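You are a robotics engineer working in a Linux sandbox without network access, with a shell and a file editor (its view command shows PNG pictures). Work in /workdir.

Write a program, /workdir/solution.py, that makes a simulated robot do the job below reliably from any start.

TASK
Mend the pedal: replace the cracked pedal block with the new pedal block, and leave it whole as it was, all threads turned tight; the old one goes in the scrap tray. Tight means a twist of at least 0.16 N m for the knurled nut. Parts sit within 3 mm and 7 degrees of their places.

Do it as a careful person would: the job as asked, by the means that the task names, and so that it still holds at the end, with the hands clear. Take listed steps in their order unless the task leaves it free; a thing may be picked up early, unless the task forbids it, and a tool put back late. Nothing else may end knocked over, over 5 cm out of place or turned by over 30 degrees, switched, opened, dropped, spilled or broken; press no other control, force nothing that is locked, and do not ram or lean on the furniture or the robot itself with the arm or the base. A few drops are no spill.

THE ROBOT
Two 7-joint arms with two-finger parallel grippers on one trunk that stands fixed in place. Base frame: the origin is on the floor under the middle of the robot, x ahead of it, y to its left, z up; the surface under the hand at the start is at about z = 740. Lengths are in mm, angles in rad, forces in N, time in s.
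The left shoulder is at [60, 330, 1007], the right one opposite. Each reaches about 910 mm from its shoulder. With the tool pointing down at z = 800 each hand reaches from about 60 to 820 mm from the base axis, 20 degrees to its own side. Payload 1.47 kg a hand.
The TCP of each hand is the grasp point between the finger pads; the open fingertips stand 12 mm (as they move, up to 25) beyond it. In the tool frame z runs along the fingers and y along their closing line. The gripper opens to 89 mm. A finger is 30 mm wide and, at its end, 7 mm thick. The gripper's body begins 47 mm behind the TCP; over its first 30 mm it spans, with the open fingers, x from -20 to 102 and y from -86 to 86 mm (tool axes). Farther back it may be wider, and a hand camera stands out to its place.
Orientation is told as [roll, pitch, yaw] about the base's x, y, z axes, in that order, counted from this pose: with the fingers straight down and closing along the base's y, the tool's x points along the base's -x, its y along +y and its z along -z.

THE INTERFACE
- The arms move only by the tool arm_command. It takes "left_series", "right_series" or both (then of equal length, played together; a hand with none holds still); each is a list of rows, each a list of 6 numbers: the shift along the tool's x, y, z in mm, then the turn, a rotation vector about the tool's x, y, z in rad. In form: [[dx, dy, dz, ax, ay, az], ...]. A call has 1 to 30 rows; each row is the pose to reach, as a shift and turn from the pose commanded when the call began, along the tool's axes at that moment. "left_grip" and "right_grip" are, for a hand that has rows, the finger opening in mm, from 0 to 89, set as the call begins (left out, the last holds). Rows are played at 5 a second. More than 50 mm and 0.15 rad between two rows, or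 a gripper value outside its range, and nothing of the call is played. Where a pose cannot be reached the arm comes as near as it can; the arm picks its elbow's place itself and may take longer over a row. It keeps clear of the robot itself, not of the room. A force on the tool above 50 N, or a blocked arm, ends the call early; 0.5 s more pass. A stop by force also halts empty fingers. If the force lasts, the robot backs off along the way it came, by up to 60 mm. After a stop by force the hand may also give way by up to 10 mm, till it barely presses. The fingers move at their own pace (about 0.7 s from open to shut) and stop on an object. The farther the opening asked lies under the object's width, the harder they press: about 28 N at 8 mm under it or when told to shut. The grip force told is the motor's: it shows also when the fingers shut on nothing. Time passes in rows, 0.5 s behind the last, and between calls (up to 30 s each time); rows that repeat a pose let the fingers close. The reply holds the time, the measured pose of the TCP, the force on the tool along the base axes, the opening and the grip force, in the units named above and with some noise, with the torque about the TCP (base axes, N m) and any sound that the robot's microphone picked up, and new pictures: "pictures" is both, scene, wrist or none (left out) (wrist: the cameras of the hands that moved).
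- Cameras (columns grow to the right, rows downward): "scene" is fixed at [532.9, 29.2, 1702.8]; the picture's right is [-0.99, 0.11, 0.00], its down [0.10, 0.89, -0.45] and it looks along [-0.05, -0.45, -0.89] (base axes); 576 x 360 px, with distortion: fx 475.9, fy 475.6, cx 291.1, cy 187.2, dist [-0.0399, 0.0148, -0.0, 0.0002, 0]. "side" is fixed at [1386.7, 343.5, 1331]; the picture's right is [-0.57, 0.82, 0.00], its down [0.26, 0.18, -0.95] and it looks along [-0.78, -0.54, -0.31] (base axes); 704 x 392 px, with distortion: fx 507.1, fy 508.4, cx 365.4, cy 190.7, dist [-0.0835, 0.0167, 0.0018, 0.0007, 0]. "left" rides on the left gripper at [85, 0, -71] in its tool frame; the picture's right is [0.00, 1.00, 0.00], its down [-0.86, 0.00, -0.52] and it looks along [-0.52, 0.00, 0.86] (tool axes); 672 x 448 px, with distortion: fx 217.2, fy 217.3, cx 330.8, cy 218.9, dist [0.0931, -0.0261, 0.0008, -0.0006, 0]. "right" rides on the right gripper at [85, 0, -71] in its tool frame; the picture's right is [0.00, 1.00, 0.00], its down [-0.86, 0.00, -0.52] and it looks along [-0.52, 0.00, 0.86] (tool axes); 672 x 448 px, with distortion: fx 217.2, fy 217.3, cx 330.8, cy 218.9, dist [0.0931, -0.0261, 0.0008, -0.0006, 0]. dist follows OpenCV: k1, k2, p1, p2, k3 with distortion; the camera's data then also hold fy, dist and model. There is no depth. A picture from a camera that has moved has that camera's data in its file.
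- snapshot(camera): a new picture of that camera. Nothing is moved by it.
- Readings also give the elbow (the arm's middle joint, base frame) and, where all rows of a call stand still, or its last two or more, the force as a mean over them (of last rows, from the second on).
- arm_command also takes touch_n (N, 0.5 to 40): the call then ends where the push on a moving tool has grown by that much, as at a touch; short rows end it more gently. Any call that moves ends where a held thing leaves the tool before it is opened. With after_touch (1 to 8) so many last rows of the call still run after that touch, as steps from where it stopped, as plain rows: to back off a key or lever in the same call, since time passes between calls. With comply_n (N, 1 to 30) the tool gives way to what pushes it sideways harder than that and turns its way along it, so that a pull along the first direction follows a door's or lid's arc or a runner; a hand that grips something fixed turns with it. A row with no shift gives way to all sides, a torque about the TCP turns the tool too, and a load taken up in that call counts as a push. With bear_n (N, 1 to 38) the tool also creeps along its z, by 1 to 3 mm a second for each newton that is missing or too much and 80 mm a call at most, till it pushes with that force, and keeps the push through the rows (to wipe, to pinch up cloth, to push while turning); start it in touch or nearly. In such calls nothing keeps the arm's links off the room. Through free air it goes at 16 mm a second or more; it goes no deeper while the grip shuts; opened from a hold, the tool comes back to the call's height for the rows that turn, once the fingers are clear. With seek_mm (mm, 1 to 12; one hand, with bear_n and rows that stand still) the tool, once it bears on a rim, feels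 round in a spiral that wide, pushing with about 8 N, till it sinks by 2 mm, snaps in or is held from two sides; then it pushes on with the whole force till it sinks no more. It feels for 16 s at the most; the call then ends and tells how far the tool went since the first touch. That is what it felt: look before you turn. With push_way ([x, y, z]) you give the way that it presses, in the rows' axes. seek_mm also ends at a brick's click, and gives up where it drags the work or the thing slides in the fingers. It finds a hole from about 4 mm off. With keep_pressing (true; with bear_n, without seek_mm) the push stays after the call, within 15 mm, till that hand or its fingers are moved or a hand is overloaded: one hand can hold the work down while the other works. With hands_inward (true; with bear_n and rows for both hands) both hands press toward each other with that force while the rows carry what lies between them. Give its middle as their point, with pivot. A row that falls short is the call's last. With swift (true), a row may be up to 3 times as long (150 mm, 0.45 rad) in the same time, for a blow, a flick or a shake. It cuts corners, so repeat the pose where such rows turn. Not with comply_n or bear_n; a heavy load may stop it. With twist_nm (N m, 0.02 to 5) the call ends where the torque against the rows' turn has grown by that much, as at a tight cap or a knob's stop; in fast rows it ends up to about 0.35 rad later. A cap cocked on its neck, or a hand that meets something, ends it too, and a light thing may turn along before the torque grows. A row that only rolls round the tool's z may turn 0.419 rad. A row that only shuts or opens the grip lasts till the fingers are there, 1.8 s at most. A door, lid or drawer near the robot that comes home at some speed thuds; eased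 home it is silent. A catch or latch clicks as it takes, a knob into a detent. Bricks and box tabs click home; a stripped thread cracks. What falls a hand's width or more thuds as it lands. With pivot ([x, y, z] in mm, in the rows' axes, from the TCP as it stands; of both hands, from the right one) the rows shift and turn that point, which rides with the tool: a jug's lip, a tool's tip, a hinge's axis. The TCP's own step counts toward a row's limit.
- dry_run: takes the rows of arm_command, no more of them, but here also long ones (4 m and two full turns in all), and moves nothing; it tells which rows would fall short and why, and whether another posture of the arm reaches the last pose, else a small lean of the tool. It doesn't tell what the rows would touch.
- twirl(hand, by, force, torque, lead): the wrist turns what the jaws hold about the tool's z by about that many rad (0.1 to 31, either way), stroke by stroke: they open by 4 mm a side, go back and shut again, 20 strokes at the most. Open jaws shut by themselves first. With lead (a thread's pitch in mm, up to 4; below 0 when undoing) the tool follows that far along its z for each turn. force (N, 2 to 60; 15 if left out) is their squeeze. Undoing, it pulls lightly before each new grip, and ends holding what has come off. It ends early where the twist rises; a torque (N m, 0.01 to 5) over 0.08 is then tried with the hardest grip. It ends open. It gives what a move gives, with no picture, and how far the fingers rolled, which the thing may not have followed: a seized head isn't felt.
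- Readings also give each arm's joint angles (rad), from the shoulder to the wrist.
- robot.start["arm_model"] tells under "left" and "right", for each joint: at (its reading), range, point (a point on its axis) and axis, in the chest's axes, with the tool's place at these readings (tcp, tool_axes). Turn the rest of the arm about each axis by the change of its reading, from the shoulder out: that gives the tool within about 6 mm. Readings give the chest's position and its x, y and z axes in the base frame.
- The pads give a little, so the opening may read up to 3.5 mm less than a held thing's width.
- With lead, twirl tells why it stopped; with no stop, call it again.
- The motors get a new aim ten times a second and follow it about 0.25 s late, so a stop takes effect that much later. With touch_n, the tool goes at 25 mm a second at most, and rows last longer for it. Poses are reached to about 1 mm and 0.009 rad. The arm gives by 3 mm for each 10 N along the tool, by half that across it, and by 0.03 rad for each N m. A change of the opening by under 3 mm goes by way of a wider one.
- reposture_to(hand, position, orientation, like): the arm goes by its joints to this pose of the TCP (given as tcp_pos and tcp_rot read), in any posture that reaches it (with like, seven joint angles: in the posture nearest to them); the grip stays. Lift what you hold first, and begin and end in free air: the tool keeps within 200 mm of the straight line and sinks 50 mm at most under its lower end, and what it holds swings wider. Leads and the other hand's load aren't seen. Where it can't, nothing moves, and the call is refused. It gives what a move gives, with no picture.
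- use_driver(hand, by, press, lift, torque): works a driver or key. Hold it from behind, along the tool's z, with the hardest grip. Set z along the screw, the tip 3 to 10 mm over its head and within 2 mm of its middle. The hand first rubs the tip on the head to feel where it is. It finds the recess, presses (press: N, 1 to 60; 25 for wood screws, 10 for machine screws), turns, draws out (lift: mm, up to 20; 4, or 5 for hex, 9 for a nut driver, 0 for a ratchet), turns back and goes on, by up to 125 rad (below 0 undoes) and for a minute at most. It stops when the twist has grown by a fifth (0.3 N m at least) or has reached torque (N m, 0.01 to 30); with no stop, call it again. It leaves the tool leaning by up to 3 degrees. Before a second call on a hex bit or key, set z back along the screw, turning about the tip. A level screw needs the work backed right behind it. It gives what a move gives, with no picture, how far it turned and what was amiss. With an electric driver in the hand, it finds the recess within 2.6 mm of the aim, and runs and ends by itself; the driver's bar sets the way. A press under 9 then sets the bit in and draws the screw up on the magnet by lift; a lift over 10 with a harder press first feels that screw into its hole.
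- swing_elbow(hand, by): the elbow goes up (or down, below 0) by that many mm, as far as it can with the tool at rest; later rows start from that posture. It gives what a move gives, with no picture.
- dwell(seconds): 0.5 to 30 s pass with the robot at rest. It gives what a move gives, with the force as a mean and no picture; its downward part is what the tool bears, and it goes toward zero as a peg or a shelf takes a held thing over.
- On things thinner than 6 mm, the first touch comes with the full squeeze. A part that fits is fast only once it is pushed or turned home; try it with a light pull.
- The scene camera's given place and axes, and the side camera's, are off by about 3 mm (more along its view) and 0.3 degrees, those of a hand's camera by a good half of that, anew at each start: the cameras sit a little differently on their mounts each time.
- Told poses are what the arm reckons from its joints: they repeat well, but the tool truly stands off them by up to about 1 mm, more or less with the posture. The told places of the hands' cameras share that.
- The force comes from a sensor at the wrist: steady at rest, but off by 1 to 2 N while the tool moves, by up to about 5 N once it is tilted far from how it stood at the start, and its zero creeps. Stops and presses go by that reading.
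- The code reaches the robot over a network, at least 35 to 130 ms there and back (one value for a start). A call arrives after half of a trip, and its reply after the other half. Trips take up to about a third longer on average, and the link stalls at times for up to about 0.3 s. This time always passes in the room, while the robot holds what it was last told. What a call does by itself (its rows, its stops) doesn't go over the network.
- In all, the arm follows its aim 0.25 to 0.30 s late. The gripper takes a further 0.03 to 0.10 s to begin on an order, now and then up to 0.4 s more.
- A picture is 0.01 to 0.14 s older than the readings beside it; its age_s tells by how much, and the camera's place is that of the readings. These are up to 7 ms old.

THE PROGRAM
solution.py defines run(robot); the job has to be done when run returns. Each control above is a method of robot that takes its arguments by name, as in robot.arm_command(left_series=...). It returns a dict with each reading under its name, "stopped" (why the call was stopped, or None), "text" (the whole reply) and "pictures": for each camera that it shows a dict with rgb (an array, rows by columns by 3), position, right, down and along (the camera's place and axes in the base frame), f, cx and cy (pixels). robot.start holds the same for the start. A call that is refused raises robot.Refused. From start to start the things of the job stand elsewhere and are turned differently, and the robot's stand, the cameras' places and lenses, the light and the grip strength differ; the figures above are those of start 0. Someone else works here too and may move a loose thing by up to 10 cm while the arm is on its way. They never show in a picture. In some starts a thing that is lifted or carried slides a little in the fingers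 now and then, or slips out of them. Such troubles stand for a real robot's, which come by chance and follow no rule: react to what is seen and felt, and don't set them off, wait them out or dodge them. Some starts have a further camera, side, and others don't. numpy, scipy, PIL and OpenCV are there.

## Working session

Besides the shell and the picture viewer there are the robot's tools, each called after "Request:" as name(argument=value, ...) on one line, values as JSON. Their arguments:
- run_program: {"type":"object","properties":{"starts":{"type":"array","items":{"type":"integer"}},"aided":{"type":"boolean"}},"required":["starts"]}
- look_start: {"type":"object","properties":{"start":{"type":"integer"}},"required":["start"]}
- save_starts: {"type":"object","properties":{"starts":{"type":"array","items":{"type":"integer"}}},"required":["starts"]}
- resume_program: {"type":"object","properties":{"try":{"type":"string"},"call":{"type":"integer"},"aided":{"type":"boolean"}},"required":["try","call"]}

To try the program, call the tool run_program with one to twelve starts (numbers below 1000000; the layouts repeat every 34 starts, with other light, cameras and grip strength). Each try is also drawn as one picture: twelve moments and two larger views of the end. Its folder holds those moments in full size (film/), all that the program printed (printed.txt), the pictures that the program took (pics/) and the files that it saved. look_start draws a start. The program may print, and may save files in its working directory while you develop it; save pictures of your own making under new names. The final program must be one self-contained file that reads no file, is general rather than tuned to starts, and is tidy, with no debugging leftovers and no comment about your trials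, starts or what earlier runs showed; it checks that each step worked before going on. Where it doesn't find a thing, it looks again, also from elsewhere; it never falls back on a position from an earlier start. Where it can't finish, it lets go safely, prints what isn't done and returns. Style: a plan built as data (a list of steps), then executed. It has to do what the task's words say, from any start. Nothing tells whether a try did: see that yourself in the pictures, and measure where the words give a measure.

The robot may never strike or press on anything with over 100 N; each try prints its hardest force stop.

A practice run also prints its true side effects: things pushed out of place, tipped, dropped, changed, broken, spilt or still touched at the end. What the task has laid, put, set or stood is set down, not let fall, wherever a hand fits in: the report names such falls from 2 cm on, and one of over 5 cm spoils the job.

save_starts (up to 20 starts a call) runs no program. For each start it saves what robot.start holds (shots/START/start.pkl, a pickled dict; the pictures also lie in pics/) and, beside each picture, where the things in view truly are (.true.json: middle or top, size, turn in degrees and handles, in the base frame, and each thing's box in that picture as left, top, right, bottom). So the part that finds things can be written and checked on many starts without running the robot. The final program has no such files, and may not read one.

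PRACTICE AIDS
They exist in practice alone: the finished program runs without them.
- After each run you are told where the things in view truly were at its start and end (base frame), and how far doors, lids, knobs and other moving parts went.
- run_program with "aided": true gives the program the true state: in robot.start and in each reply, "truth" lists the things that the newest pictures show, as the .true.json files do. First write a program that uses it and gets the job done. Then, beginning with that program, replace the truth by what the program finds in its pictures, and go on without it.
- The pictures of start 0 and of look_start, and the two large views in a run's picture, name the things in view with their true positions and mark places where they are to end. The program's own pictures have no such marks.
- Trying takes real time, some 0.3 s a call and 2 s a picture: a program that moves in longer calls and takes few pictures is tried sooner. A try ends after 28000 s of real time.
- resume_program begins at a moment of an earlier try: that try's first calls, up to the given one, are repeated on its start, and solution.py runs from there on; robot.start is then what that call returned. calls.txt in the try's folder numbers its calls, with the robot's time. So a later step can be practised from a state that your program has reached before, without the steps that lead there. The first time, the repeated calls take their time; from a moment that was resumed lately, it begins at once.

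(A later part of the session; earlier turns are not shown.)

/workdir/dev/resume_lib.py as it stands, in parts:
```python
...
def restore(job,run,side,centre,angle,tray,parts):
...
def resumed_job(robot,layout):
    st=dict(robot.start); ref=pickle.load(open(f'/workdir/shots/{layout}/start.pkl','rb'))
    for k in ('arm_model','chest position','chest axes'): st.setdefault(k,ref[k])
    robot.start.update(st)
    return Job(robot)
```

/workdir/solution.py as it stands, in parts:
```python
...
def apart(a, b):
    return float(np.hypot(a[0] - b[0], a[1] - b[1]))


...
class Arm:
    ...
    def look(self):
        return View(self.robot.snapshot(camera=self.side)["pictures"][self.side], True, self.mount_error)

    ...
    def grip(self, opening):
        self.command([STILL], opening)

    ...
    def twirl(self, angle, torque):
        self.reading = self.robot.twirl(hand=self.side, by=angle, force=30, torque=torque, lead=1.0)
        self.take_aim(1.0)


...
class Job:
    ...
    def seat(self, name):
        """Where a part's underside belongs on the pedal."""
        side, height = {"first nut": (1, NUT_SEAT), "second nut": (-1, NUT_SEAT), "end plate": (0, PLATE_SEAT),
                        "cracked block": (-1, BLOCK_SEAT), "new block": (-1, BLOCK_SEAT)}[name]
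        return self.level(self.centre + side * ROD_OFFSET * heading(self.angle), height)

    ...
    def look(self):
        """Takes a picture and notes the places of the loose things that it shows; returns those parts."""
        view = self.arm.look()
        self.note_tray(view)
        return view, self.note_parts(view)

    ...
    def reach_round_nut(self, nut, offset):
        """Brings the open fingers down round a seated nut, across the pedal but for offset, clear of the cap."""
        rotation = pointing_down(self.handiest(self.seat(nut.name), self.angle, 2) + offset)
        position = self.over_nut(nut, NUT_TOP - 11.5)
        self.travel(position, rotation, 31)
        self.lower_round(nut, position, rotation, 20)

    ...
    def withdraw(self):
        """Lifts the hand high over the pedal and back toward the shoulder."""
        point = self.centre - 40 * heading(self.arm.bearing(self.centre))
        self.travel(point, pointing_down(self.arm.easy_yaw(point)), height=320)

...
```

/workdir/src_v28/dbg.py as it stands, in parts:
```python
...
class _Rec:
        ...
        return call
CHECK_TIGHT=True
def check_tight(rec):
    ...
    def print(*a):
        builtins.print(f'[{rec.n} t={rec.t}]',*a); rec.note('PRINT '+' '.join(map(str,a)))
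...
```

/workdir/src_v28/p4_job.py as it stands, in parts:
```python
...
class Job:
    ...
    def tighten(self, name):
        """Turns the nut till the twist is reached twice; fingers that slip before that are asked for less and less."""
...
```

Request:
run_program(starts=[262,263,264,265,266,267,268,269,270,271,272,273])

```text
start 262: the program ran to its end; ended at 593 s after 264 calls; force stops 0; side effects: none; picture: runs/038_start262/film.png
truly, at the start (base frame, mm): pedal block middle [617.0, 66.0, 826.0], turned -135.0 degrees; pedal block middle [689.0, 190.0, 776.0], turned 0.0 degrees; pedal barrel middle [594.0, 42.0, 825.0], turned -135.0 degrees; pedal end plate middle [594.0, 42.0, 870.0], turned -135.0 degrees; knurled nut middle [617.0, 66.0, 874.0], turned -135.0 degrees; knurled nut middle [571.0, 19.0, 874.0], turned -135.0 degrees; cracked pedal block middle [571.0, 19.0, 826.0], turned -135.0 degrees; scrap tray top [458.0, -38.0, 744.0], turned -136.0 degrees; scrap tray middle [458.0, -38.0, 755.0], turned -136.0 degrees
truly, at the end (base frame, mm): pedal block middle [617.0, 66.0, 826.0], turned -135.0 degrees; pedal block middle [571.0, 19.0, 826.0], turned 45.0 degrees; pedal barrel middle [594.0, 42.0, 825.0], turned -135.0 degrees; pedal end plate middle [594.0, 43.0, 870.0], turned -135.0 degrees; knurled nut middle [617.0, 66.0, 874.0], turned 34.0 degrees; knurled nut middle [571.0, 19.0, 874.0], turned 2.0 degrees; cracked pedal block middle [457.0, -37.0, 780.0], turned 137.0 degrees; scrap tray top [458.0, -38.0, 744.0], turned -136.0 degrees; leaflet middle [718.0, -91.0, 873.0], turned -132.0 degrees; scrap tray middle [458.0, -38.0, 755.0], turned -136.0 degrees; saddle washer middle [767.0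, 319.0, 758.0], turned -135.0 degrees
The pedal is mended, and the cracked block is in the scrap tray.

start 263: the program ran to its end; ended at 1273 s after 586 calls; force stops 0; side effects: none; picture: runs/038_start263/film.png
truly, at the start (base frame, mm): pedal block middle [582.0, 172.0, 826.0], turned -135.0 degrees; pedal block middle [593.0, 427.0, 776.0], turned 161.0 degrees; pedal barrel middle [559.0, 148.0, 825.0], turned -135.0 degrees; pedal end plate middle [559.0, 148.0, 870.0], turned -135.0 degrees; knurled nut middle [582.0, 172.0, 874.0], turned -135.0 degrees; knurled nut middle [535.0, 125.0, 874.0], turned -135.0 degrees; cracked pedal block middle [535.0, 125.0, 826.0], turned -135.0 degrees; scrap tray top [405.0, 64.0, 744.0], turned -147.0 degrees; scrap tray middle [405.0, 64.0, 755.0], turned -147.0 degrees
truly, at the end (base frame, mm): pedal block middle [582.0, 172.0, 826.0], turned -135.0 degrees; pedal block middle [535.0, 126.0, 826.0], turned 135.0 degrees; pedal barrel middle [559.0, 148.0, 825.0], turned -135.0 degrees; pedal end plate middle [559.0, 148.0, 870.0], turned -135.0 degrees; knurled nut middle [582.0, 172.0, 874.0], turned -60.0 degrees; knurled nut middle [535.0, 125.0, 874.0], turned 166.0 degrees; cracked pedal block middle [405.0, 63.0, 780.0], turned 128.0 degrees; scrap tray top [405.0, 64.0, 744.0], turned -147.0 degrees; leaflet middle [717.0, 48.0, 873.0], turned -133.0 degrees; scrap tray middle [405.0, 64.0, 755.0], turned -147.0 degrees
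take off the first nut: the first nut isn't between the fingers
take off the first nut: the fingers missed the first nut
The pedal is mended, and the cracked block is in the scrap tray.

start 264: the program ran to its end; ended at 782 s after 347 calls; force stops 0; side effects: none; picture: runs/038_start264/film.png
truly, at the start (base frame, mm): pedal block middle [617.0, 66.0, 826.0], turned -135.0 degrees; pedal block middle [607.0, 149.0, 776.0], turned 165.0 degrees; pedal barrel middle [594.0, 42.0, 825.0], turned -135.0 degrees; pedal end plate middle [594.0, 42.0, 870.0], turned -135.0 degrees; knurled nut middle [617.0, 66.0, 874.0], turned -135.0 degrees; knurled nut middle [571.0, 19.0, 874.0], turned -135.0 degrees; cracked pedal block middle [571.0, 19.0, 826.0], turned -135.0 degrees; scrap tray top [396.0, -4.0, 744.0], turned -130.0 degrees; scrap tray middle [396.0, -4.0, 755.0], turned -130.0 degrees
truly, at the end (base frame, mm): pedal block middle [617.0, 66.0, 826.0], turned -135.0 degrees; pedal block middle [570.0, 19.0, 826.0], turned 135.0 degrees; pedal barrel middle [594.0, 42.0, 825.0], turned -135.0 degrees; pedal end plate middle [594.0, 43.0, 870.0], turned -135.0 degrees; knurled nut middle [617.0, 66.0, 874.0], turned 6.0 degrees; knurled nut middle [571.0, 19.0, 874.0], turned 8.0 degrees; cracked pedal block middle [395.0, -3.0, 780.0], turned 135.0 degrees; scrap tray top [396.0, -4.0, 744.0], turned -130.0 degrees; leaflet middle [749.0, -52.0, 873.0], turned -132.0 degrees; scrap tray middle [396.0, -4.0, 755.0], turned -130.0 degrees; saddle washer middle [767.0, 319.0, 758.0], turned -135.0 degrees
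The pedal is mended, and the cracked block is in the scrap tray.

start 265: the program ran to its end; ended at 580 s after 268 calls; force stops 0; side effects: none; picture: runs/038_start265/film.png
truly, at the start (base frame, mm): pedal block middle [540.0, 533.0, 826.0], turned -90.0 degrees; pedal block middle [462.0, 598.0, 776.0], turned -119.0 degrees; pedal barrel middle [540.0, 500.0, 825.0], turned -90.0 degrees; pedal end plate middle [540.0, 500.0, 870.0], turned -90.0 degrees; knurled nut middle [540.0, 533.0, 874.0], turned -90.0 degrees; knurled nut middle [540.0, 467.0, 874.0], turned -90.0 degrees; cracked pedal block middle [540.0, 467.0, 826.0], turned -90.0 degrees; scrap tray top [492.0, 327.0, 744.0], turned -102.0 degrees
truly, at the end (base frame, mm): pedal block middle [540.0, 533.0, 826.0], turned -90.0 degrees; pedal block middle [540.0, 467.0, 826.0], turned -90.0 degrees; pedal barrel middle [540.0, 500.0, 825.0], turned -90.0 degrees; pedal end plate middle [541.0, 501.0, 870.0], turned -90.0 degrees; knurled nut middle [540.0, 533.0, 874.0], turned 129.0 degrees; knurled nut middle [540.0, 467.0, 874.0], turned -153.0 degrees; cracked pedal block middle [491.0, 328.0, 780.0], turned 165.0 degrees; scrap tray top [492.0, 327.0, 744.0], turned -102.0 degrees; leaflet middle [732.0, 499.0, 873.0], turned -86.0 degrees; scrap tray middle [492.0, 327.0, 755.0], turned -102.0 degrees; saddle washer middle [467.0, 818.0, 758.0], turned -90.0 degrees
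take off the end plate: the end plate has left the fingers
The pedal is mended, and the cracked block is in the scrap tray.

start 266: the program ran to its end; ended at 859 s after 393 calls; force stops 0; side effects: none; picture: runs/038_start266/film.png
truly, at the start (base frame, mm): pedal block middle [582.0, 101.0, 826.0], turned -135.0 degrees; pedal block middle [626.0, 173.0, 776.0], turned -150.0 degrees; pedal barrel middle [559.0, 78.0, 825.0], turned -135.0 degrees; pedal end plate middle [559.0, 78.0, 870.0], turned -135.0 degrees; knurled nut middle [582.0, 101.0, 874.0], turned -135.0 degrees; knurled nut middle [535.0, 54.0, 874.0], turned -135.0 degrees; cracked pedal block middle [535.0, 54.0, 826.0], turned -135.0 degrees; scrap tray top [408.0, 15.0, 744.0], turned -125.0 degrees; scrap tray middle [408.0, 15.0, 755.0], turned -125.0 degrees; leaflet middle [729.0, -43.0, 873.0], turned -136.0 degrees
truly, at the end (base frame, mm): pedal block middle [582.0, 101.0, 826.0], turned -135.0 degrees; pedal block middle [535.0, 54.0, 826.0], turned -135.0 degrees; pedal barrel middle [559.0, 78.0, 825.0], turned -135.0 degrees; pedal end plate middle [559.0, 78.0, 870.0], turned -135.0 degrees; knurled nut middle [582.0, 101.0, 874.0], turned 43.0 degrees; knurled nut middle [535.0, 54.0, 874.0], turned 69.0 degrees; cracked pedal block middle [409.0, 15.0, 780.0], turned 66.0 degrees; scrap tray top [408.0, 15.0, 744.0], turned -125.0 degrees; leaflet middle [729.0, -43.0, 873.0], turned -136.0 degrees; scrap tray middle [408.0, 15.0, 755.0], turned -125.0 degrees; saddle washer middle [732.0, 354.0, 758.0], turned -135.0 degrees
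take off the end plate: the end plate has left the fingers
put on the end plate: the end plate has left the fingers
The pedal is mended, and the cracked block is in the scrap tray.

start 267: the program ran to its end; ended at 580 s after 262 calls; force stops 0; side effects: none; picture: runs/038_start267/film.png
truly, at the start (base frame, mm): pedal block middle [582.0, 101.0, 826.0], turned -135.0 degrees; pedal block middle [590.0, 219.0, 776.0], turned -10.0 degrees; pedal barrel middle [559.0, 78.0, 825.0], turned -135.0 degrees; pedal end plate middle [559.0, 78.0, 870.0], turned -135.0 degrees; knurled nut middle [582.0, 101.0, 874.0], turned -135.0 degrees; knurled nut middle [535.0, 54.0, 874.0], turned -135.0 degrees; cracked pedal block middle [535.0, 54.0, 826.0], turned -135.0 degrees; scrap tray top [383.0, 47.0, 744.0], turned -163.0 degrees; leaflet middle [707.0, -56.0, 873.0], turned -135.0 degrees; scrap tray middle [383.0, 47.0, 755.0], turned -163.0 degrees
truly, at the end (base frame, mm): pedal block middle [582.0, 101.0, 826.0], turned -135.0 degrees; pedal block middle [536.0, 55.0, 826.0], turned 45.0 degrees; pedal barrel middle [559.0, 78.0, 825.0], turned -135.0 degrees; pedal end plate middle [559.0, 78.0, 870.0], turned -135.0 degrees; knurled nut middle [582.0, 101.0, 874.0], turned 37.0 degrees; knurled nut middle [535.0, 54.0, 874.0], turned 58.0 degrees; cracked pedal block middle [383.0, 46.0, 780.0], turned 110.0 degrees; scrap tray top [383.0, 47.0, 744.0], turned -163.0 degrees; leaflet middle [707.0, -56.0, 873.0], turned -135.0 degrees; scrap tray middle [383.0, 47.0, 755.0], turned -163.0 degrees; saddle washer middle [732.0, 354.0, 758.0], turned -135.0 degrees
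The pedal is mended, and the cracked block is in the scrap tray.

start 268: the program ran to its end; ended at 887 s after 367 calls; force stops 0; side effects: none; picture: runs/038_start268/film.png
truly, at the start (base frame, mm): pedal block middle [582.0, 101.0, 826.0], turned -135.0 degrees; pedal block middle [551.0, 242.0, 776.0], turned 160.0 degrees; pedal barrel middle [559.0, 78.0, 825.0], turned -135.0 degrees; pedal end plate middle [559.0, 78.0, 870.0], turned -135.0 degrees; knurled nut middle [582.0, 101.0, 874.0], turned -135.0 degrees; knurled nut middle [535.0, 54.0, 874.0], turned -135.0 degrees; cracked pedal block middle [535.0, 54.0, 826.0], turned -135.0 degrees; scrap tray top [437.0, 9.0, 744.0], turned -134.0 degrees; scrap tray middle [437.0, 9.0, 755.0], turned -134.0 degrees; leaflet middle [664.0, -59.0, 873.0], turned -134.0 degrees
truly, at the end (base frame, mm): pedal block middle [582.0, 101.0, 826.0], turned -135.0 degrees; pedal block middle [535.0, 55.0, 826.0], turned -135.0 degrees; pedal barrel middle [559.0, 78.0, 825.0], turned -135.0 degrees; pedal end plate middle [558.0, 78.0, 870.0], turned -135.0 degrees; knurled nut middle [582.0, 101.0, 874.0], turned -9.0 degrees; knurled nut middle [535.0, 54.0, 874.0], turned -3.0 degrees; cracked pedal block middle [437.0, 9.0, 780.0], turned 140.0 degrees; scrap tray top [437.0, 9.0, 744.0], turned -134.0 degrees; leaflet middle [664.0, -59.0, 873.0], turned -134.0 degrees; scrap tray middle [437.0, 9.0, 755.0], turned -134.0 degrees; saddle washer middle [732.0, 354.0, 758.0], turned -135.0 degrees
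The pedal is mended, and the cracked block is in the scrap tray.

start 269: the program ran to its end; ended at 907 s after 435 calls; force stops 0; side effects: none; picture: runs/038_start269/film.png
truly, at the start (base frame, mm): pedal block middle [653.0, 30.0, 826.0], turned -135.0 degrees; pedal block middle [554.0, -38.0, 776.0], turned 7.0 degrees; pedal barrel middle [629.0, 7.0, 825.0], turned -135.0 degrees; pedal end plate middle [629.0, 7.0, 870.0], turned -135.0 degrees; knurled nut middle [653.0, 30.0, 874.0], turned -135.0 degrees; knurled nut middle [606.0, -16.0, 874.0], turned -135.0 degrees; cracked pedal block middle [606.0, -16.0, 826.0], turned -135.0 degrees; scrap tray top [484.0, -95.0, 744.0], turned -135.0 degrees; scrap tray middle [484.0, -95.0, 755.0], turned -135.0 degrees
truly, at the end (base frame, mm): pedal block middle [653.0, 30.0, 826.0], turned -135.0 degrees; pedal block middle [606.0, -16.0, 826.0], turned 45.0 degrees; pedal barrel middle [629.0, 7.0, 825.0], turned -135.0 degrees; pedal end plate middle [630.0, 7.0, 870.0], turned -135.0 degrees; knurled nut middle [653.0, 30.0, 874.0], turned -42.0 degrees; knurled nut middle [606.0, -16.0, 874.0], turned -6.0 degrees; cracked pedal block middle [484.0, -95.0, 780.0], turned 135.0 degrees; scrap tray top [484.0, -95.0, 744.0], turned -135.0 degrees; leaflet middle [729.0, -146.0, 873.0], turned -137.0 degrees; scrap tray middle [484.0, -95.0, 755.0], turned -135.0 degrees; saddle washer middle [803.0, 284.0, 758.0], turned -135.0 degrees
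take off the first nut: the first nut has left the fingers
take off the first nut: the arm was stopped: stopped in row 1 (left hand): the held thing left the tool; the commanded pose is now the measured one
take off the first nut: the first nut has left the fingers
put on the new block: the new block has left the fingers
put on the new block: the fingers missed the new block
The pedal is mended, and the cracked block is in the scrap tray.

start 270: the program ran to its end; ended at 751 s after 331 calls; force stops 0; side effects: none; picture: runs/038_start270/film.png
truly, at the start (base frame, mm): pedal block middle [582.0, 101.0, 826.0], turned -135.0 degrees; pedal block middle [457.0, 162.0, 776.0], turned -130.0 degrees; pedal barrel middle [559.0, 78.0, 825.0], turned -135.0 degrees; pedal end plate middle [559.0, 78.0, 870.0], turned -135.0 degrees; knurled nut middle [582.0, 101.0, 874.0], turned -135.0 degrees; knurled nut middle [535.0, 54.0, 874.0], turned -135.0 degrees; cracked pedal block middle [535.0, 54.0, 826.0], turned -135.0 degrees; scrap tray top [400.0, -23.0, 744.0], turned -140.0 degrees; scrap tray middle [400.0, -23.0, 755.0], turned -140.0 degrees; leaflet middle [720.0, -15.0, 873.0], turned -136.0 degrees
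truly, at the end (base frame, mm): pedal block middle [582.0, 101.0, 826.0], turned -135.0 degrees; pedal block middle [536.0, 54.0, 826.0], turned -135.0 degrees; pedal barrel middle [559.0, 78.0, 825.0], turned -135.0 degrees; pedal end plate middle [559.0, 78.0, 870.0], turned -135.0 degrees; knurled nut middle [582.0, 101.0, 874.0], turned 42.0 degrees; knurled nut middle [535.0, 54.0, 874.0], turned 51.0 degrees; cracked pedal block middle [398.0, -25.0, 780.0], turned 134.0 degrees; scrap tray top [400.0, -23.0, 744.0], turned -140.0 degrees; leaflet middle [720.0, -15.0, 873.0], turned -136.0 degrees; scrap tray middle [400.0, -23.0, 755.0], turned -140.0 degrees; saddle washer middle [732.0, 354.0, 758.0], turned -135.0 degrees
The pedal is mended, and the cracked block is in the scrap tray.

start 271: the program ran to its end; ended at 735 s after 342 calls; force stops 0; side effects: none; picture: runs/038_start271/film.png
truly, at the start (base frame, mm): pedal block middle [617.0, 66.0, 826.0], turned -135.0 degrees; pedal block middle [547.0, 149.0, 776.0], turned -3.0 degrees; pedal barrel middle [594.0, 42.0, 825.0], turned -135.0 degrees; pedal end plate middle [594.0, 42.0, 870.0], turned -135.0 degrees; knurled nut middle [617.0, 66.0, 874.0], turned -135.0 degrees; knurled nut middle [571.0, 19.0, 874.0], turned -135.0 degrees; cracked pedal block middle [571.0, 19.0, 826.0], turned -135.0 degrees; scrap tray top [411.0, -24.0, 744.0], turned -134.0 degrees; scrap tray middle [411.0, -24.0, 755.0], turned -134.0 degrees
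truly, at the end (base frame, mm): pedal block middle [617.0, 66.0, 826.0], turned -135.0 degrees; pedal block middle [571.0, 19.0, 826.0], turned 45.0 degrees; pedal barrel middle [594.0, 42.0, 825.0], turned -135.0 degrees; pedal end plate middle [594.0, 43.0, 870.0], turned -135.0 degrees; knurled nut middle [617.0, 66.0, 874.0], turned 79.0 degrees; knurled nut middle [571.0, 19.0, 874.0], turned 23.0 degrees; cracked pedal block middle [411.0, -25.0, 780.0], turned 135.0 degrees; scrap tray top [411.0, -24.0, 744.0], turned -134.0 degrees; leaflet middle [726.0, -91.0, 873.0], turned -130.0 degrees; scrap tray middle [411.0, -24.0, 755.0], turned -134.0 degrees; saddle washer middle [767.0, 319.0, 758.0], turned -135.0 degrees
put on the end plate: the end plate has left the fingers
screw on the first nut: the first nut has left the fingers
The pedal is mended, and the cracked block is in the scrap tray.

start 272: the program ran to its end; ended at 624 s after 282 calls; force stops 0; side effects: none; picture: runs/038_start272/film.png
truly, at the start (base frame, mm): pedal block middle [533.0, -440.0, 826.0], turned 180.0 degrees; pedal block middle [667.0, -391.0, 776.0], turned -19.0 degrees; pedal barrel middle [500.0, -440.0, 825.0], turned -180.0 degrees; pedal end plate middle [500.0, -440.0, 870.0], turned 180.0 degrees; knurled nut middle [533.0, -440.0, 874.0], turned -180.0 degrees; knurled nut middle [467.0, -440.0, 874.0], turned -180.0 degrees; cracked pedal block middle [467.0, -440.0, 826.0], turned 180.0 degrees; scrap tray top [352.0, -359.0, 744.0], turned -176.0 degrees; leaflet middle [508.0, -618.0, 873.0], turned 176.0 degrees; scrap tray middle [352.0, -359.0, 755.0], turned -176.0 degrees
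truly, at the end (base frame, mm): pedal block middle [533.0, -440.0, 826.0], turned -180.0 degrees; pedal block middle [467.0, -440.0, 826.0], turned -1.0 degrees; pedal barrel middle [500.0, -440.0, 825.0], turned -180.0 degrees; pedal end plate middle [499.0, -441.0, 870.0], turned -180.0 degrees; knurled nut middle [533.0, -440.0, 874.0], turned 153.0 degrees; knurled nut middle [467.0, -440.0, 874.0], turned 112.0 degrees; cracked pedal block middle [352.0, -361.0, 780.0], turned -171.0 degrees; scrap tray top [352.0, -359.0, 744.0], turned -176.0 degrees; leaflet middle [508.0, -618.0, 873.0], turned 176.0 degrees; scrap tray middle [352.0, -359.0, 755.0], turned -176.0 degrees
take off the second nut: the second nut has left the fingers
take off the second nut: the arm was stopped: stopped in row 1 (right hand): the held thing left the tool; the commanded pose is now the measured one
The pedal is mended, and the cracked block is in the scrap tray.

start 273: the program ran to its end; ended at 592 s after 265 calls; force stops 0; side effects: none; picture: runs/038_start273/film.png
truly, at the start (base frame, mm): pedal block middle [653.0, 101.0, 826.0], turned -135.0 degrees; pedal block middle [742.0, 115.0, 776.0], turned 160.0 degrees; pedal barrel middle [629.0, 78.0, 825.0], turned -135.0 degrees; pedal end plate middle [629.0, 78.0, 870.0], turned -135.0 degrees; knurled nut middle [653.0, 101.0, 874.0], turned -135.0 degrees; knurled nut middle [606.0, 54.0, 874.0], turned -135.0 degrees; cracked pedal block middle [606.0, 54.0, 826.0], turned -135.0 degrees; scrap tray top [543.0, 172.0, 744.0], turned 146.0 degrees; scrap tray middle [543.0, 172.0, 755.0], turned 146.0 degrees
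truly, at the end (base frame, mm): pedal block middle [653.0, 101.0, 826.0], turned -135.0 degrees; pedal block middle [605.0, 54.0, 826.0], turned -135.0 degrees; pedal barrel middle [629.0, 78.0, 825.0], turned -135.0 degrees; pedal end plate middle [629.0, 77.0, 870.0], turned -135.0 degrees; knurled nut middle [653.0, 101.0, 874.0], turned 12.0 degrees; knurled nut middle [606.0, 54.0, 874.0], turned -28.0 degrees; cracked pedal block middle [543.0, 174.0, 780.0], turned 177.0 degrees; scrap tray top [543.0, 172.0, 744.0], turned 146.0 degrees; leaflet middle [748.0, -76.0, 873.0], turned -136.0 degrees; scrap tray middle [543.0, 172.0, 755.0], turned 146.0 degrees
The pedal is mended, and the cracked block is in the scrap tray.
```

View /workdir/runs/038_start263/film.png

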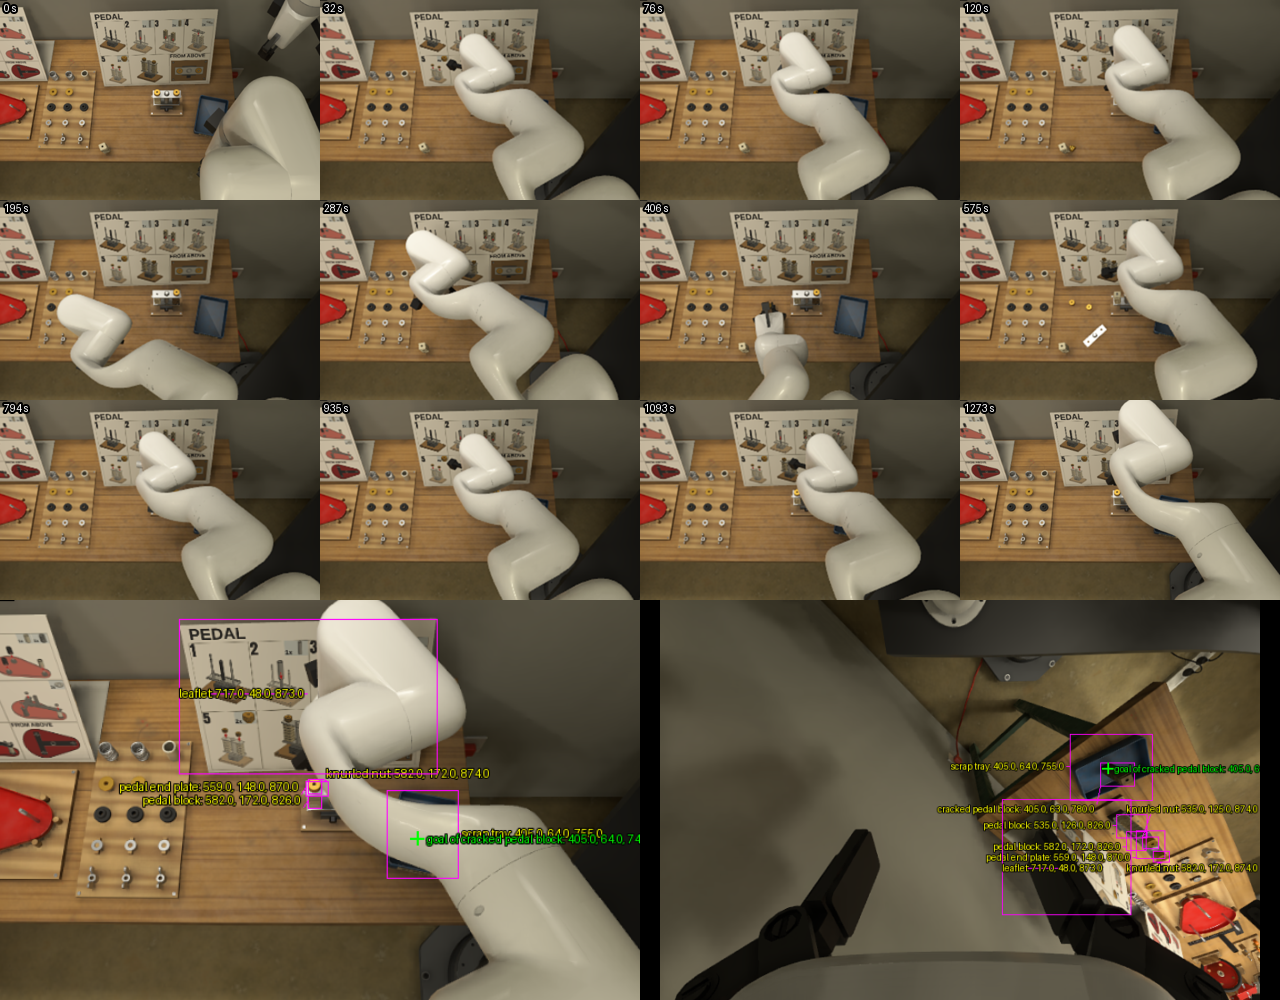

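```bash
cd /workdir && ls runs/038_start263 runs/038_start263/pics | head -80; sed -n 1,140p runs/038_start263/calls.txt | awk '{printf "%s:%s:%s  ", $1,$2,substr($4,1,4)} END{print ""}'; for s in 262 263 264 265 266 267 268 269 270 271 272 273; do echo $s twirls $(grep -c twirl runs/038_start$s/calls.txt); done
```

```text
runs/038_start263:
calls.txt
film
film.png
pics
printed.txt
solution.py

runs/038_start263/pics:
000_left.json
000_left.png
000_right.json
000_right.png
000_scene.json
000_scene.png
000_side.json
000_side.png
005_left.json
005_left.png
009_left.json
009_left.png
012_left.json
012_left.png
015_left.json
015_left.png
027_left.json
027_left.png
077_left.json
077_left.png
081_left.json
081_left.png
084_left.json
084_left.png
089_left.json
089_left.png
092_left.json
092_left.png
096_left.json
096_left.png
100_left.json
100_left.png
103_left.json
103_left.png
106_left.json
106_left.png
112_left.json
112_left.png
119_left.json
119_left.png
125_left.json
125_left.png
141_left.json
141_left.png
152_left.json
152_left.png
155_left.json
155_left.png
158_left.json
158_left.png
164_left.json
164_left.png
171_left.json
171_left.png
177_left.json
177_left.png
194_left.json
194_left.png
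204_left.json
204_left.png
207_left.json
207_left.png
210_left.json
210_left.png
216_left.json
216_left.png
222_left.json
222_left.png
229_left.json
229_left.png
243_left.json
1:3.4:arm_  2:5.3:arm_  3:7.7:arm_  4:7.8:snap  5:9.4:arm_  6:10.6:arm_  7:10.7:snap  8:12.1:arm_  9:12.8:arm_  10:12.9:snap  11:14.3:arm_  12:15.1:arm_  13:15.2:snap  14:16.5:arm_  15:17.4:arm_  16:18.5:arm_  17:20.8:arm_  18:21.7:arm_  19:24.8:arm_  20:25.9:arm_  21:27.1:arm_  22:27.1:snap  23:28.8:arm_  24:29.8:arm_  25:30.5:arm_  26:32.1:arm_  27:33.1:arm_  28:34.9:arm_  29:38.4:arm_  30:42.0:arm_  31:45.8:arm_  32:49.8:arm_  33:53.6:arm_  34:57.2:arm_  35:61.0:arm_  36:64.8:arm_  37:68.5:arm_  38:72.1:arm_  39:75.9:arm_  40:79.4:arm_  41:80.7:arm_  42:84.5:arm_  43:88.2:arm_  44:89.3:arm_  45:93.1:arm_  46:96.7:arm_  47:98.9:arm_  48:102.7:arm_  49:106.2:arm_  50:107.2:arm_  51:109.1:arm_  52:109.9:arm_  53:110.8:arm_  54:112.4:arm_  55:113.4:arm_  56:114.6:arm_  57:115.5:arm_  58:117.3:arm_  59:118.2:arm_  60:118.3:snap  61:120.0:arm_  62:120.8:arm_  63:120.8:snap  64:122.7:arm_  65:123.5:arm_  66:123.5:snap  67:128.8:arm_  68:131.4:arm_  69:132.2:arm_  70:132.2:snap  71:134.0:arm_  72:134.8:arm_  73:134.9:snap  74:136.9:arm_  75:137.7:arm_  76:137.7:snap  77:150.3:arm_  78:151.9:arm_  79:151.9:snap  80:153.7:arm_  81:154.4:arm_  82:154.5:snap  83:156.5:arm_  84:157.3:arm_  85:157.3:snap  86:171.1:arm_  87:172.1:arm_  88:173.7:arm_  89:175.2:arm_  90:175.3:snap  91:176.8:arm_  92:178.4:arm_  93:179.2:arm_  94:180.7:arm_  95:182.5:arm_  96:182.6:snap  97:184.4:arm_  98:186.1:arm_  99:186.8:arm_  100:188.4:arm_  101:190.2:arm_  102:190.2:snap  103:194.9:arm_  104:196.1:arm_  105:197.1:arm_  106:202.4:arm_  107:203.2:arm_  108:206.3:arm_  109:207.3:arm_  110:208.5:arm_  111:212.5:arm_  112:213.9:arm_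  113:215.3:arm_  114:217.6:arm_  115:217.7:snap  116:221.6:arm_  117:223.7:arm_  118:224.7:arm_  119:225.7:arm_  120:227.8:arm_  121:228.6:arm_  122:231.1:arm_  123:232.5:arm_  124:233.3:arm_  125:233.3:snap  126:235.1:arm_  127:235.8:arm_  128:235.9:snap  129:237.8:arm_  130:238.6:arm_  131:238.7:snap  132:253.6:arm_  133:255.2:arm_  134:257.5:arm_  135:259.1:arm_  136:259.1:snap  137:260.8:arm_  138:262.4:arm_  139:263.1:arm_  140:265.5:arm_  
262 twirls 4
263 twirls 23
264 twirls 16
265 twirls 4
266 twirls 14
267 twirls 4
268 twirls 19
269 twirls 4
270 twirls 14
271 twirls 4
272 twirls 4
273 twirls 4
```

```bash
cd /workdir && for r in runs/02[2-7]_start*; do [ -f $r/trace.txt ] || continue; n=$(grep -c "tighten.twirl" $r/trace.txt); [ $n -gt 8 ] && { echo "$r twirls=$n last torques: $(grep 'tighten.twirl' $r/trace.txt | grep 'rose to the torque' | grep -o "'torque': [0-9.]*" | cut -d' ' -f2 | tr '\n' ' ')"; grep TIGHT $r/printed.txt | cut -c1-120; }; done | head -60; grep -h 'tighten.twirl' runs/02[2-7]_start*/trace.txt | sed 's/.*STOP//' | cut -c1-200 | sed 's/[0-9]\.[0-9]*/N/g' | sort | uniq -c | sort -rn | head
```

```text
(no output)
```

```bash
cd /workdir && ls -d runs/*/trace.txt | sed 's/_start.*//' | sort | uniq -c | tr '\n' ' '; echo; for r in runs/*_start*; do [ -f $r/trace.txt ] || continue; n=$(grep -c "twirl\|tighten {'by" $r/trace.txt); [ $n -gt 8 ] && { echo "$r twirls=$n stops at: $(grep 'rose to the torque' $r/trace.txt | grep -o "'torque': [0-9.]*" | cut -d' ' -f2 | tr '\n' ' ')"; grep TIGHT $r/printed.txt | cut -c1-120; }; done | tail -60
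```

```text
     12 runs/012      12 runs/015      12 runs/016      12 runs/017      12 runs/018       1 runs/025       1 runs/029       1 runs/030      10 runs/031       8 runs/032       1 runs/033       1 runs/034      12 runs/035      12 runs/036       1 runs/037 
runs/012_start68 twirls=14 stops at: 0.19 0.22 
runs/012_start82 twirls=10 stops at: 0.22 0.22 
runs/015_start121 twirls=20 stops at: 0.2 0.2 
[387 t=911.3] TIGHT first nut 5.0 5.0 rolled 0.21 -0.01 -0.08 True
[397 t=926.7] TIGHT second nut -1.0 -1.0 rolled 0.33 0.02 0.0 True
runs/018_start148 twirls=10 stops at: 0.19 0.175 
[340 t=714.0] TIGHT first nut 158.0 158.0 rolled 0.44 0.06 0.14 False
[350 t=726.0] TIGHT second nut 0.0 -1.0 rolled 0.09 0.0 -0.04 True
```

```bash
cd /workdir && cat dev/resume_lib.py; tail -3 runs/038_start263/calls.txt; grep -n twirl runs/038_start263/calls.txt | awk '{printf "%s ", $2} END{print ""}'; grep -h 'rose to' runs/018_start148/trace.txt | cut -c1-420; grep -h "'by'" runs/018_start148/trace.txt | grep -v "rose to the torque" | cut -c1-420 | head -4
```

```text
# ======== development only: rebuild the job's state from an earlier try ========
import json, os
from PIL import Image
def old_view(run,n,side):
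    d=json.load(open(f'/workdir/runs/{run}/pics/{n:03d}_{side}.json')); d['rgb']=np.array(Image.open(f'/workdir/runs/{run}/pics/{n:03d}_{side}.png').convert('RGB'))
    return View(d,True)
def restore(job,run,side,centre,angle,tray,parts):
    ns=sorted(int(f[:3]) for f in os.listdir(f'/workdir/runs/{run}/pics') if f.endswith(side+'.png'))[1:5]
    job.arm=job.arms[side=='right']; job.views=[old_view(run,n,side) for n in ns]; job.centre=np.array(centre,float); job.angle=angle
    s=[]
    for v in job.views[1:]:
        b=see_pedal(v,job.level(job.centre,NUT_TOP),60)
        if b is not None: s.append((v,b[np.argsort(b@heading(angle))]))
    m,job.angle,job.arm.mount_error,_=fit_pedal(s,job.centre,angle,TABLE+NUT_TOP); job.centre=at_height(m,TABLE)
    for v in job.views: v.correct(job.arm.mount_error)
    job.table=TableMap(job.views,job.centre); job.tray=(at_height(tray,TABLE),np.radians(tray[2])); job.guesses=1
    for n,(place,foot) in parts.items():
        job.parts[n].put(place,job.seat(n) if foot is None else foot,turned(UP,job.angle))
def resumed_job(robot,layout):
    st=dict(robot.start); ref=pickle.load(open(f'/workdir/shots/{layout}/start.pkl','rb'))
    for k in ('arm_model','chest position','chest axes'): st.setdefault(k,ref[k])
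    robot.start.update(st)
    return Job(robot)
584 1270.2 s snapshot
585 1271.4 s arm_command
586 1272.8 s arm_command
855.2 876.3 890.7 913.0 935.4 957.8 980.1 1002.6 1032.1 1047.2 1062.1 1077.9 1093.1 1115.3 1130.1 1144.3 1158.7 1181.0 1196.2 1211.0 1229.6 1243.9 1265.0 
283 t=598.9 tighten {'by': 1.3, 'force': 30, 'torque': 0.19, 'lead': 1.0} rows=0 p=[483.1, -389.1, 897.1] r=[-0.004, -0.004, -2.787] F=[-0.1, 0.2, -0.5] w=34.0 gf=0.1 q7=-0.487 STOP the twist at the wrist rose to the torque asked for fingers rolled=0.175
324 t=692.3 tighten {'by': 1.3, 'force': 30, 'torque': 0.175, 'lead': 1.0} rows=0 p=[416.7, -389.5, 896.5] r=[-0.002, -0.002, -2.946] F=[0.0, 0.4, -0.2] w=34.0 gf=0.1 q7=-0.311 STOP the twist at the wrist rose to the torque asked for fingers rolled=0.367
262 t=541.8 tighten {'by': 1.3, 'force': 30, 'torque': 0.22, 'lead': 1.0} rows=0 p=[482.9, -389.7, 896.8] r=[0.0, 0.004, 2.501] F=[0.0, 0.1, -0.6] w=34.0 gf=0.0 q7=0.506 fingers rolled=1.292
269 t=556.9 tighten {'by': 1.3, 'force': 30, 'torque': 0.22, 'lead': 1.0} rows=0 p=[482.5, -389.3, 897.1] r=[0.0, 0.0, 2.497] F=[0.0, 0.3, -0.4] w=34.0 gf=0.1 q7=0.511 fingers rolled=1.292
276 t=579.7 tighten {'by': 1.3, 'force': 30, 'torque': 0.2, 'lead': 1.0} rows=0 p=[482.5, -389.0, 896.6] r=[0.004, 0.0, 2.374] F=[2.1, -0.7, 0.6] w=34.0 gf=0.0 q7=0.641 fingers rolled=1.292
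289 t=612.5 tighten {'by': 1.3, 'force': 30, 'torque': 0.22, 'lead': 1.0} rows=0 p=[417.0, -389.8, 896.7] r=[0.002, 0.002, 2.494] F=[-0.2, 0.2, -0.3] w=34.3 gf=0.1 q7=0.49 fingers rolled=1.292
```

```bash
cd /workdir && cat > dev/resume_tight.py <<'E'
def run(robot):
    job=resumed_job(robot,263%34)
    restore(job,'038_start263','left',(559,148,740),np.radians(45),(405,64,-147),{n:('pedal',None) for n in ('first nut','second nut','end plate','new block')})
    a=job.arm
    for name in ('first nut','second nut'):
        nut=job.parts[name]
        def yaw():
            a.look(); T=[t for t in robot.pics[-1]['truth'] if 'nut' in t['name'] and apart(t['centre'],job.seat(name))<5]
            return T and T[0]['yaw']
        for tq in (0.16,0.16,0.17):
            job.reach_round_nut(nut,0.65); y0=yaw(); a.twirl(1.3,tq); st=a.stopped; rolled=a.reading.get('fingers rolled'); a.grip(32)
            print(name,tq,'yaw',y0,'->',yaw(),rolled,st)
    job.withdraw()
E
cat src/p?_*.py dev/resume_lib.py dev/resume_tight.py src/dbg.py | sed 's/^CHECK_TIGHT=True/CHECK_TIGHT=False/' > solution.py && python -m py_compile solution.py
```

```text
(no output)
```

Request:
resume_program(try="038_start263", call=586, aided=true)

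```text
start 263: the program ran to its end; ended at 1386 s after 53 calls; force stops 0; side effects: none; picture: runs/039_start263/film.png
truly, at the start (base frame, mm): pedal block middle [582.0, 172.0, 826.0], turned -135.0 degrees; pedal block middle [593.0, 427.0, 776.0], turned 161.0 degrees; pedal barrel middle [559.0, 148.0, 825.0], turned -135.0 degrees; pedal end plate middle [559.0, 148.0, 870.0], turned -135.0 degrees; knurled nut middle [582.0, 172.0, 874.0], turned -135.0 degrees; knurled nut middle [535.0, 125.0, 874.0], turned -135.0 degrees; cracked pedal block middle [535.0, 125.0, 826.0], turned -135.0 degrees; scrap tray top [405.0, 64.0, 744.0], turned -147.0 degrees; scrap tray middle [405.0, 64.0, 755.0], turned -147.0 degrees
truly, at the end (base frame, mm): pedal block middle [582.0, 172.0, 826.0], turned -135.0 degrees; pedal block middle [535.0, 126.0, 826.0], turned 135.0 degrees; pedal barrel middle [559.0, 148.0, 825.0], turned -135.0 degrees; pedal end plate middle [559.0, 148.0, 870.0], turned -135.0 degrees; knurled nut middle [582.0, 172.0, 874.0], turned -61.0 degrees; knurled nut middle [535.0, 125.0, 874.0], turned 165.0 degrees; cracked pedal block middle [405.0, 63.0, 780.0], turned 128.0 degrees; scrap tray top [405.0, 64.0, 744.0], turned -147.0 degrees; leaflet middle [717.0, 48.0, 873.0], turned -133.0 degrees; scrap tray middle [405.0, 64.0, 755.0], turned -147.0 degrees
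[8 t=1291.4] first nut 0.16 yaw -60.0 -> -60.0 0.035 the twist at the wrist rose to the torque asked for
[16 t=1308.7] first nut 0.16 yaw -60.0 -> -60.0 0.035 the twist at the wrist rose to the torque asked for
[24 t=1325.9] first nut 0.17 yaw -60.0 -> -61.0 0.035 the twist at the wrist rose to the torque asked for
[32 t=1340.2] second nut 0.16 yaw 166.0 -> 165.0 1.292 None
[41 t=1359.6] second nut 0.16 yaw 165.0 -> 165.0 0.384 the twist at the wrist rose to the torque asked for
[49 t=1380.9] second nut 0.17 yaw 165.0 -> 165.0 0.838 the twist at the wrist rose to the torque asked for
```

```bash
cd /workdir && cp final_v28.py solution.py
```

```text
(no output)
```

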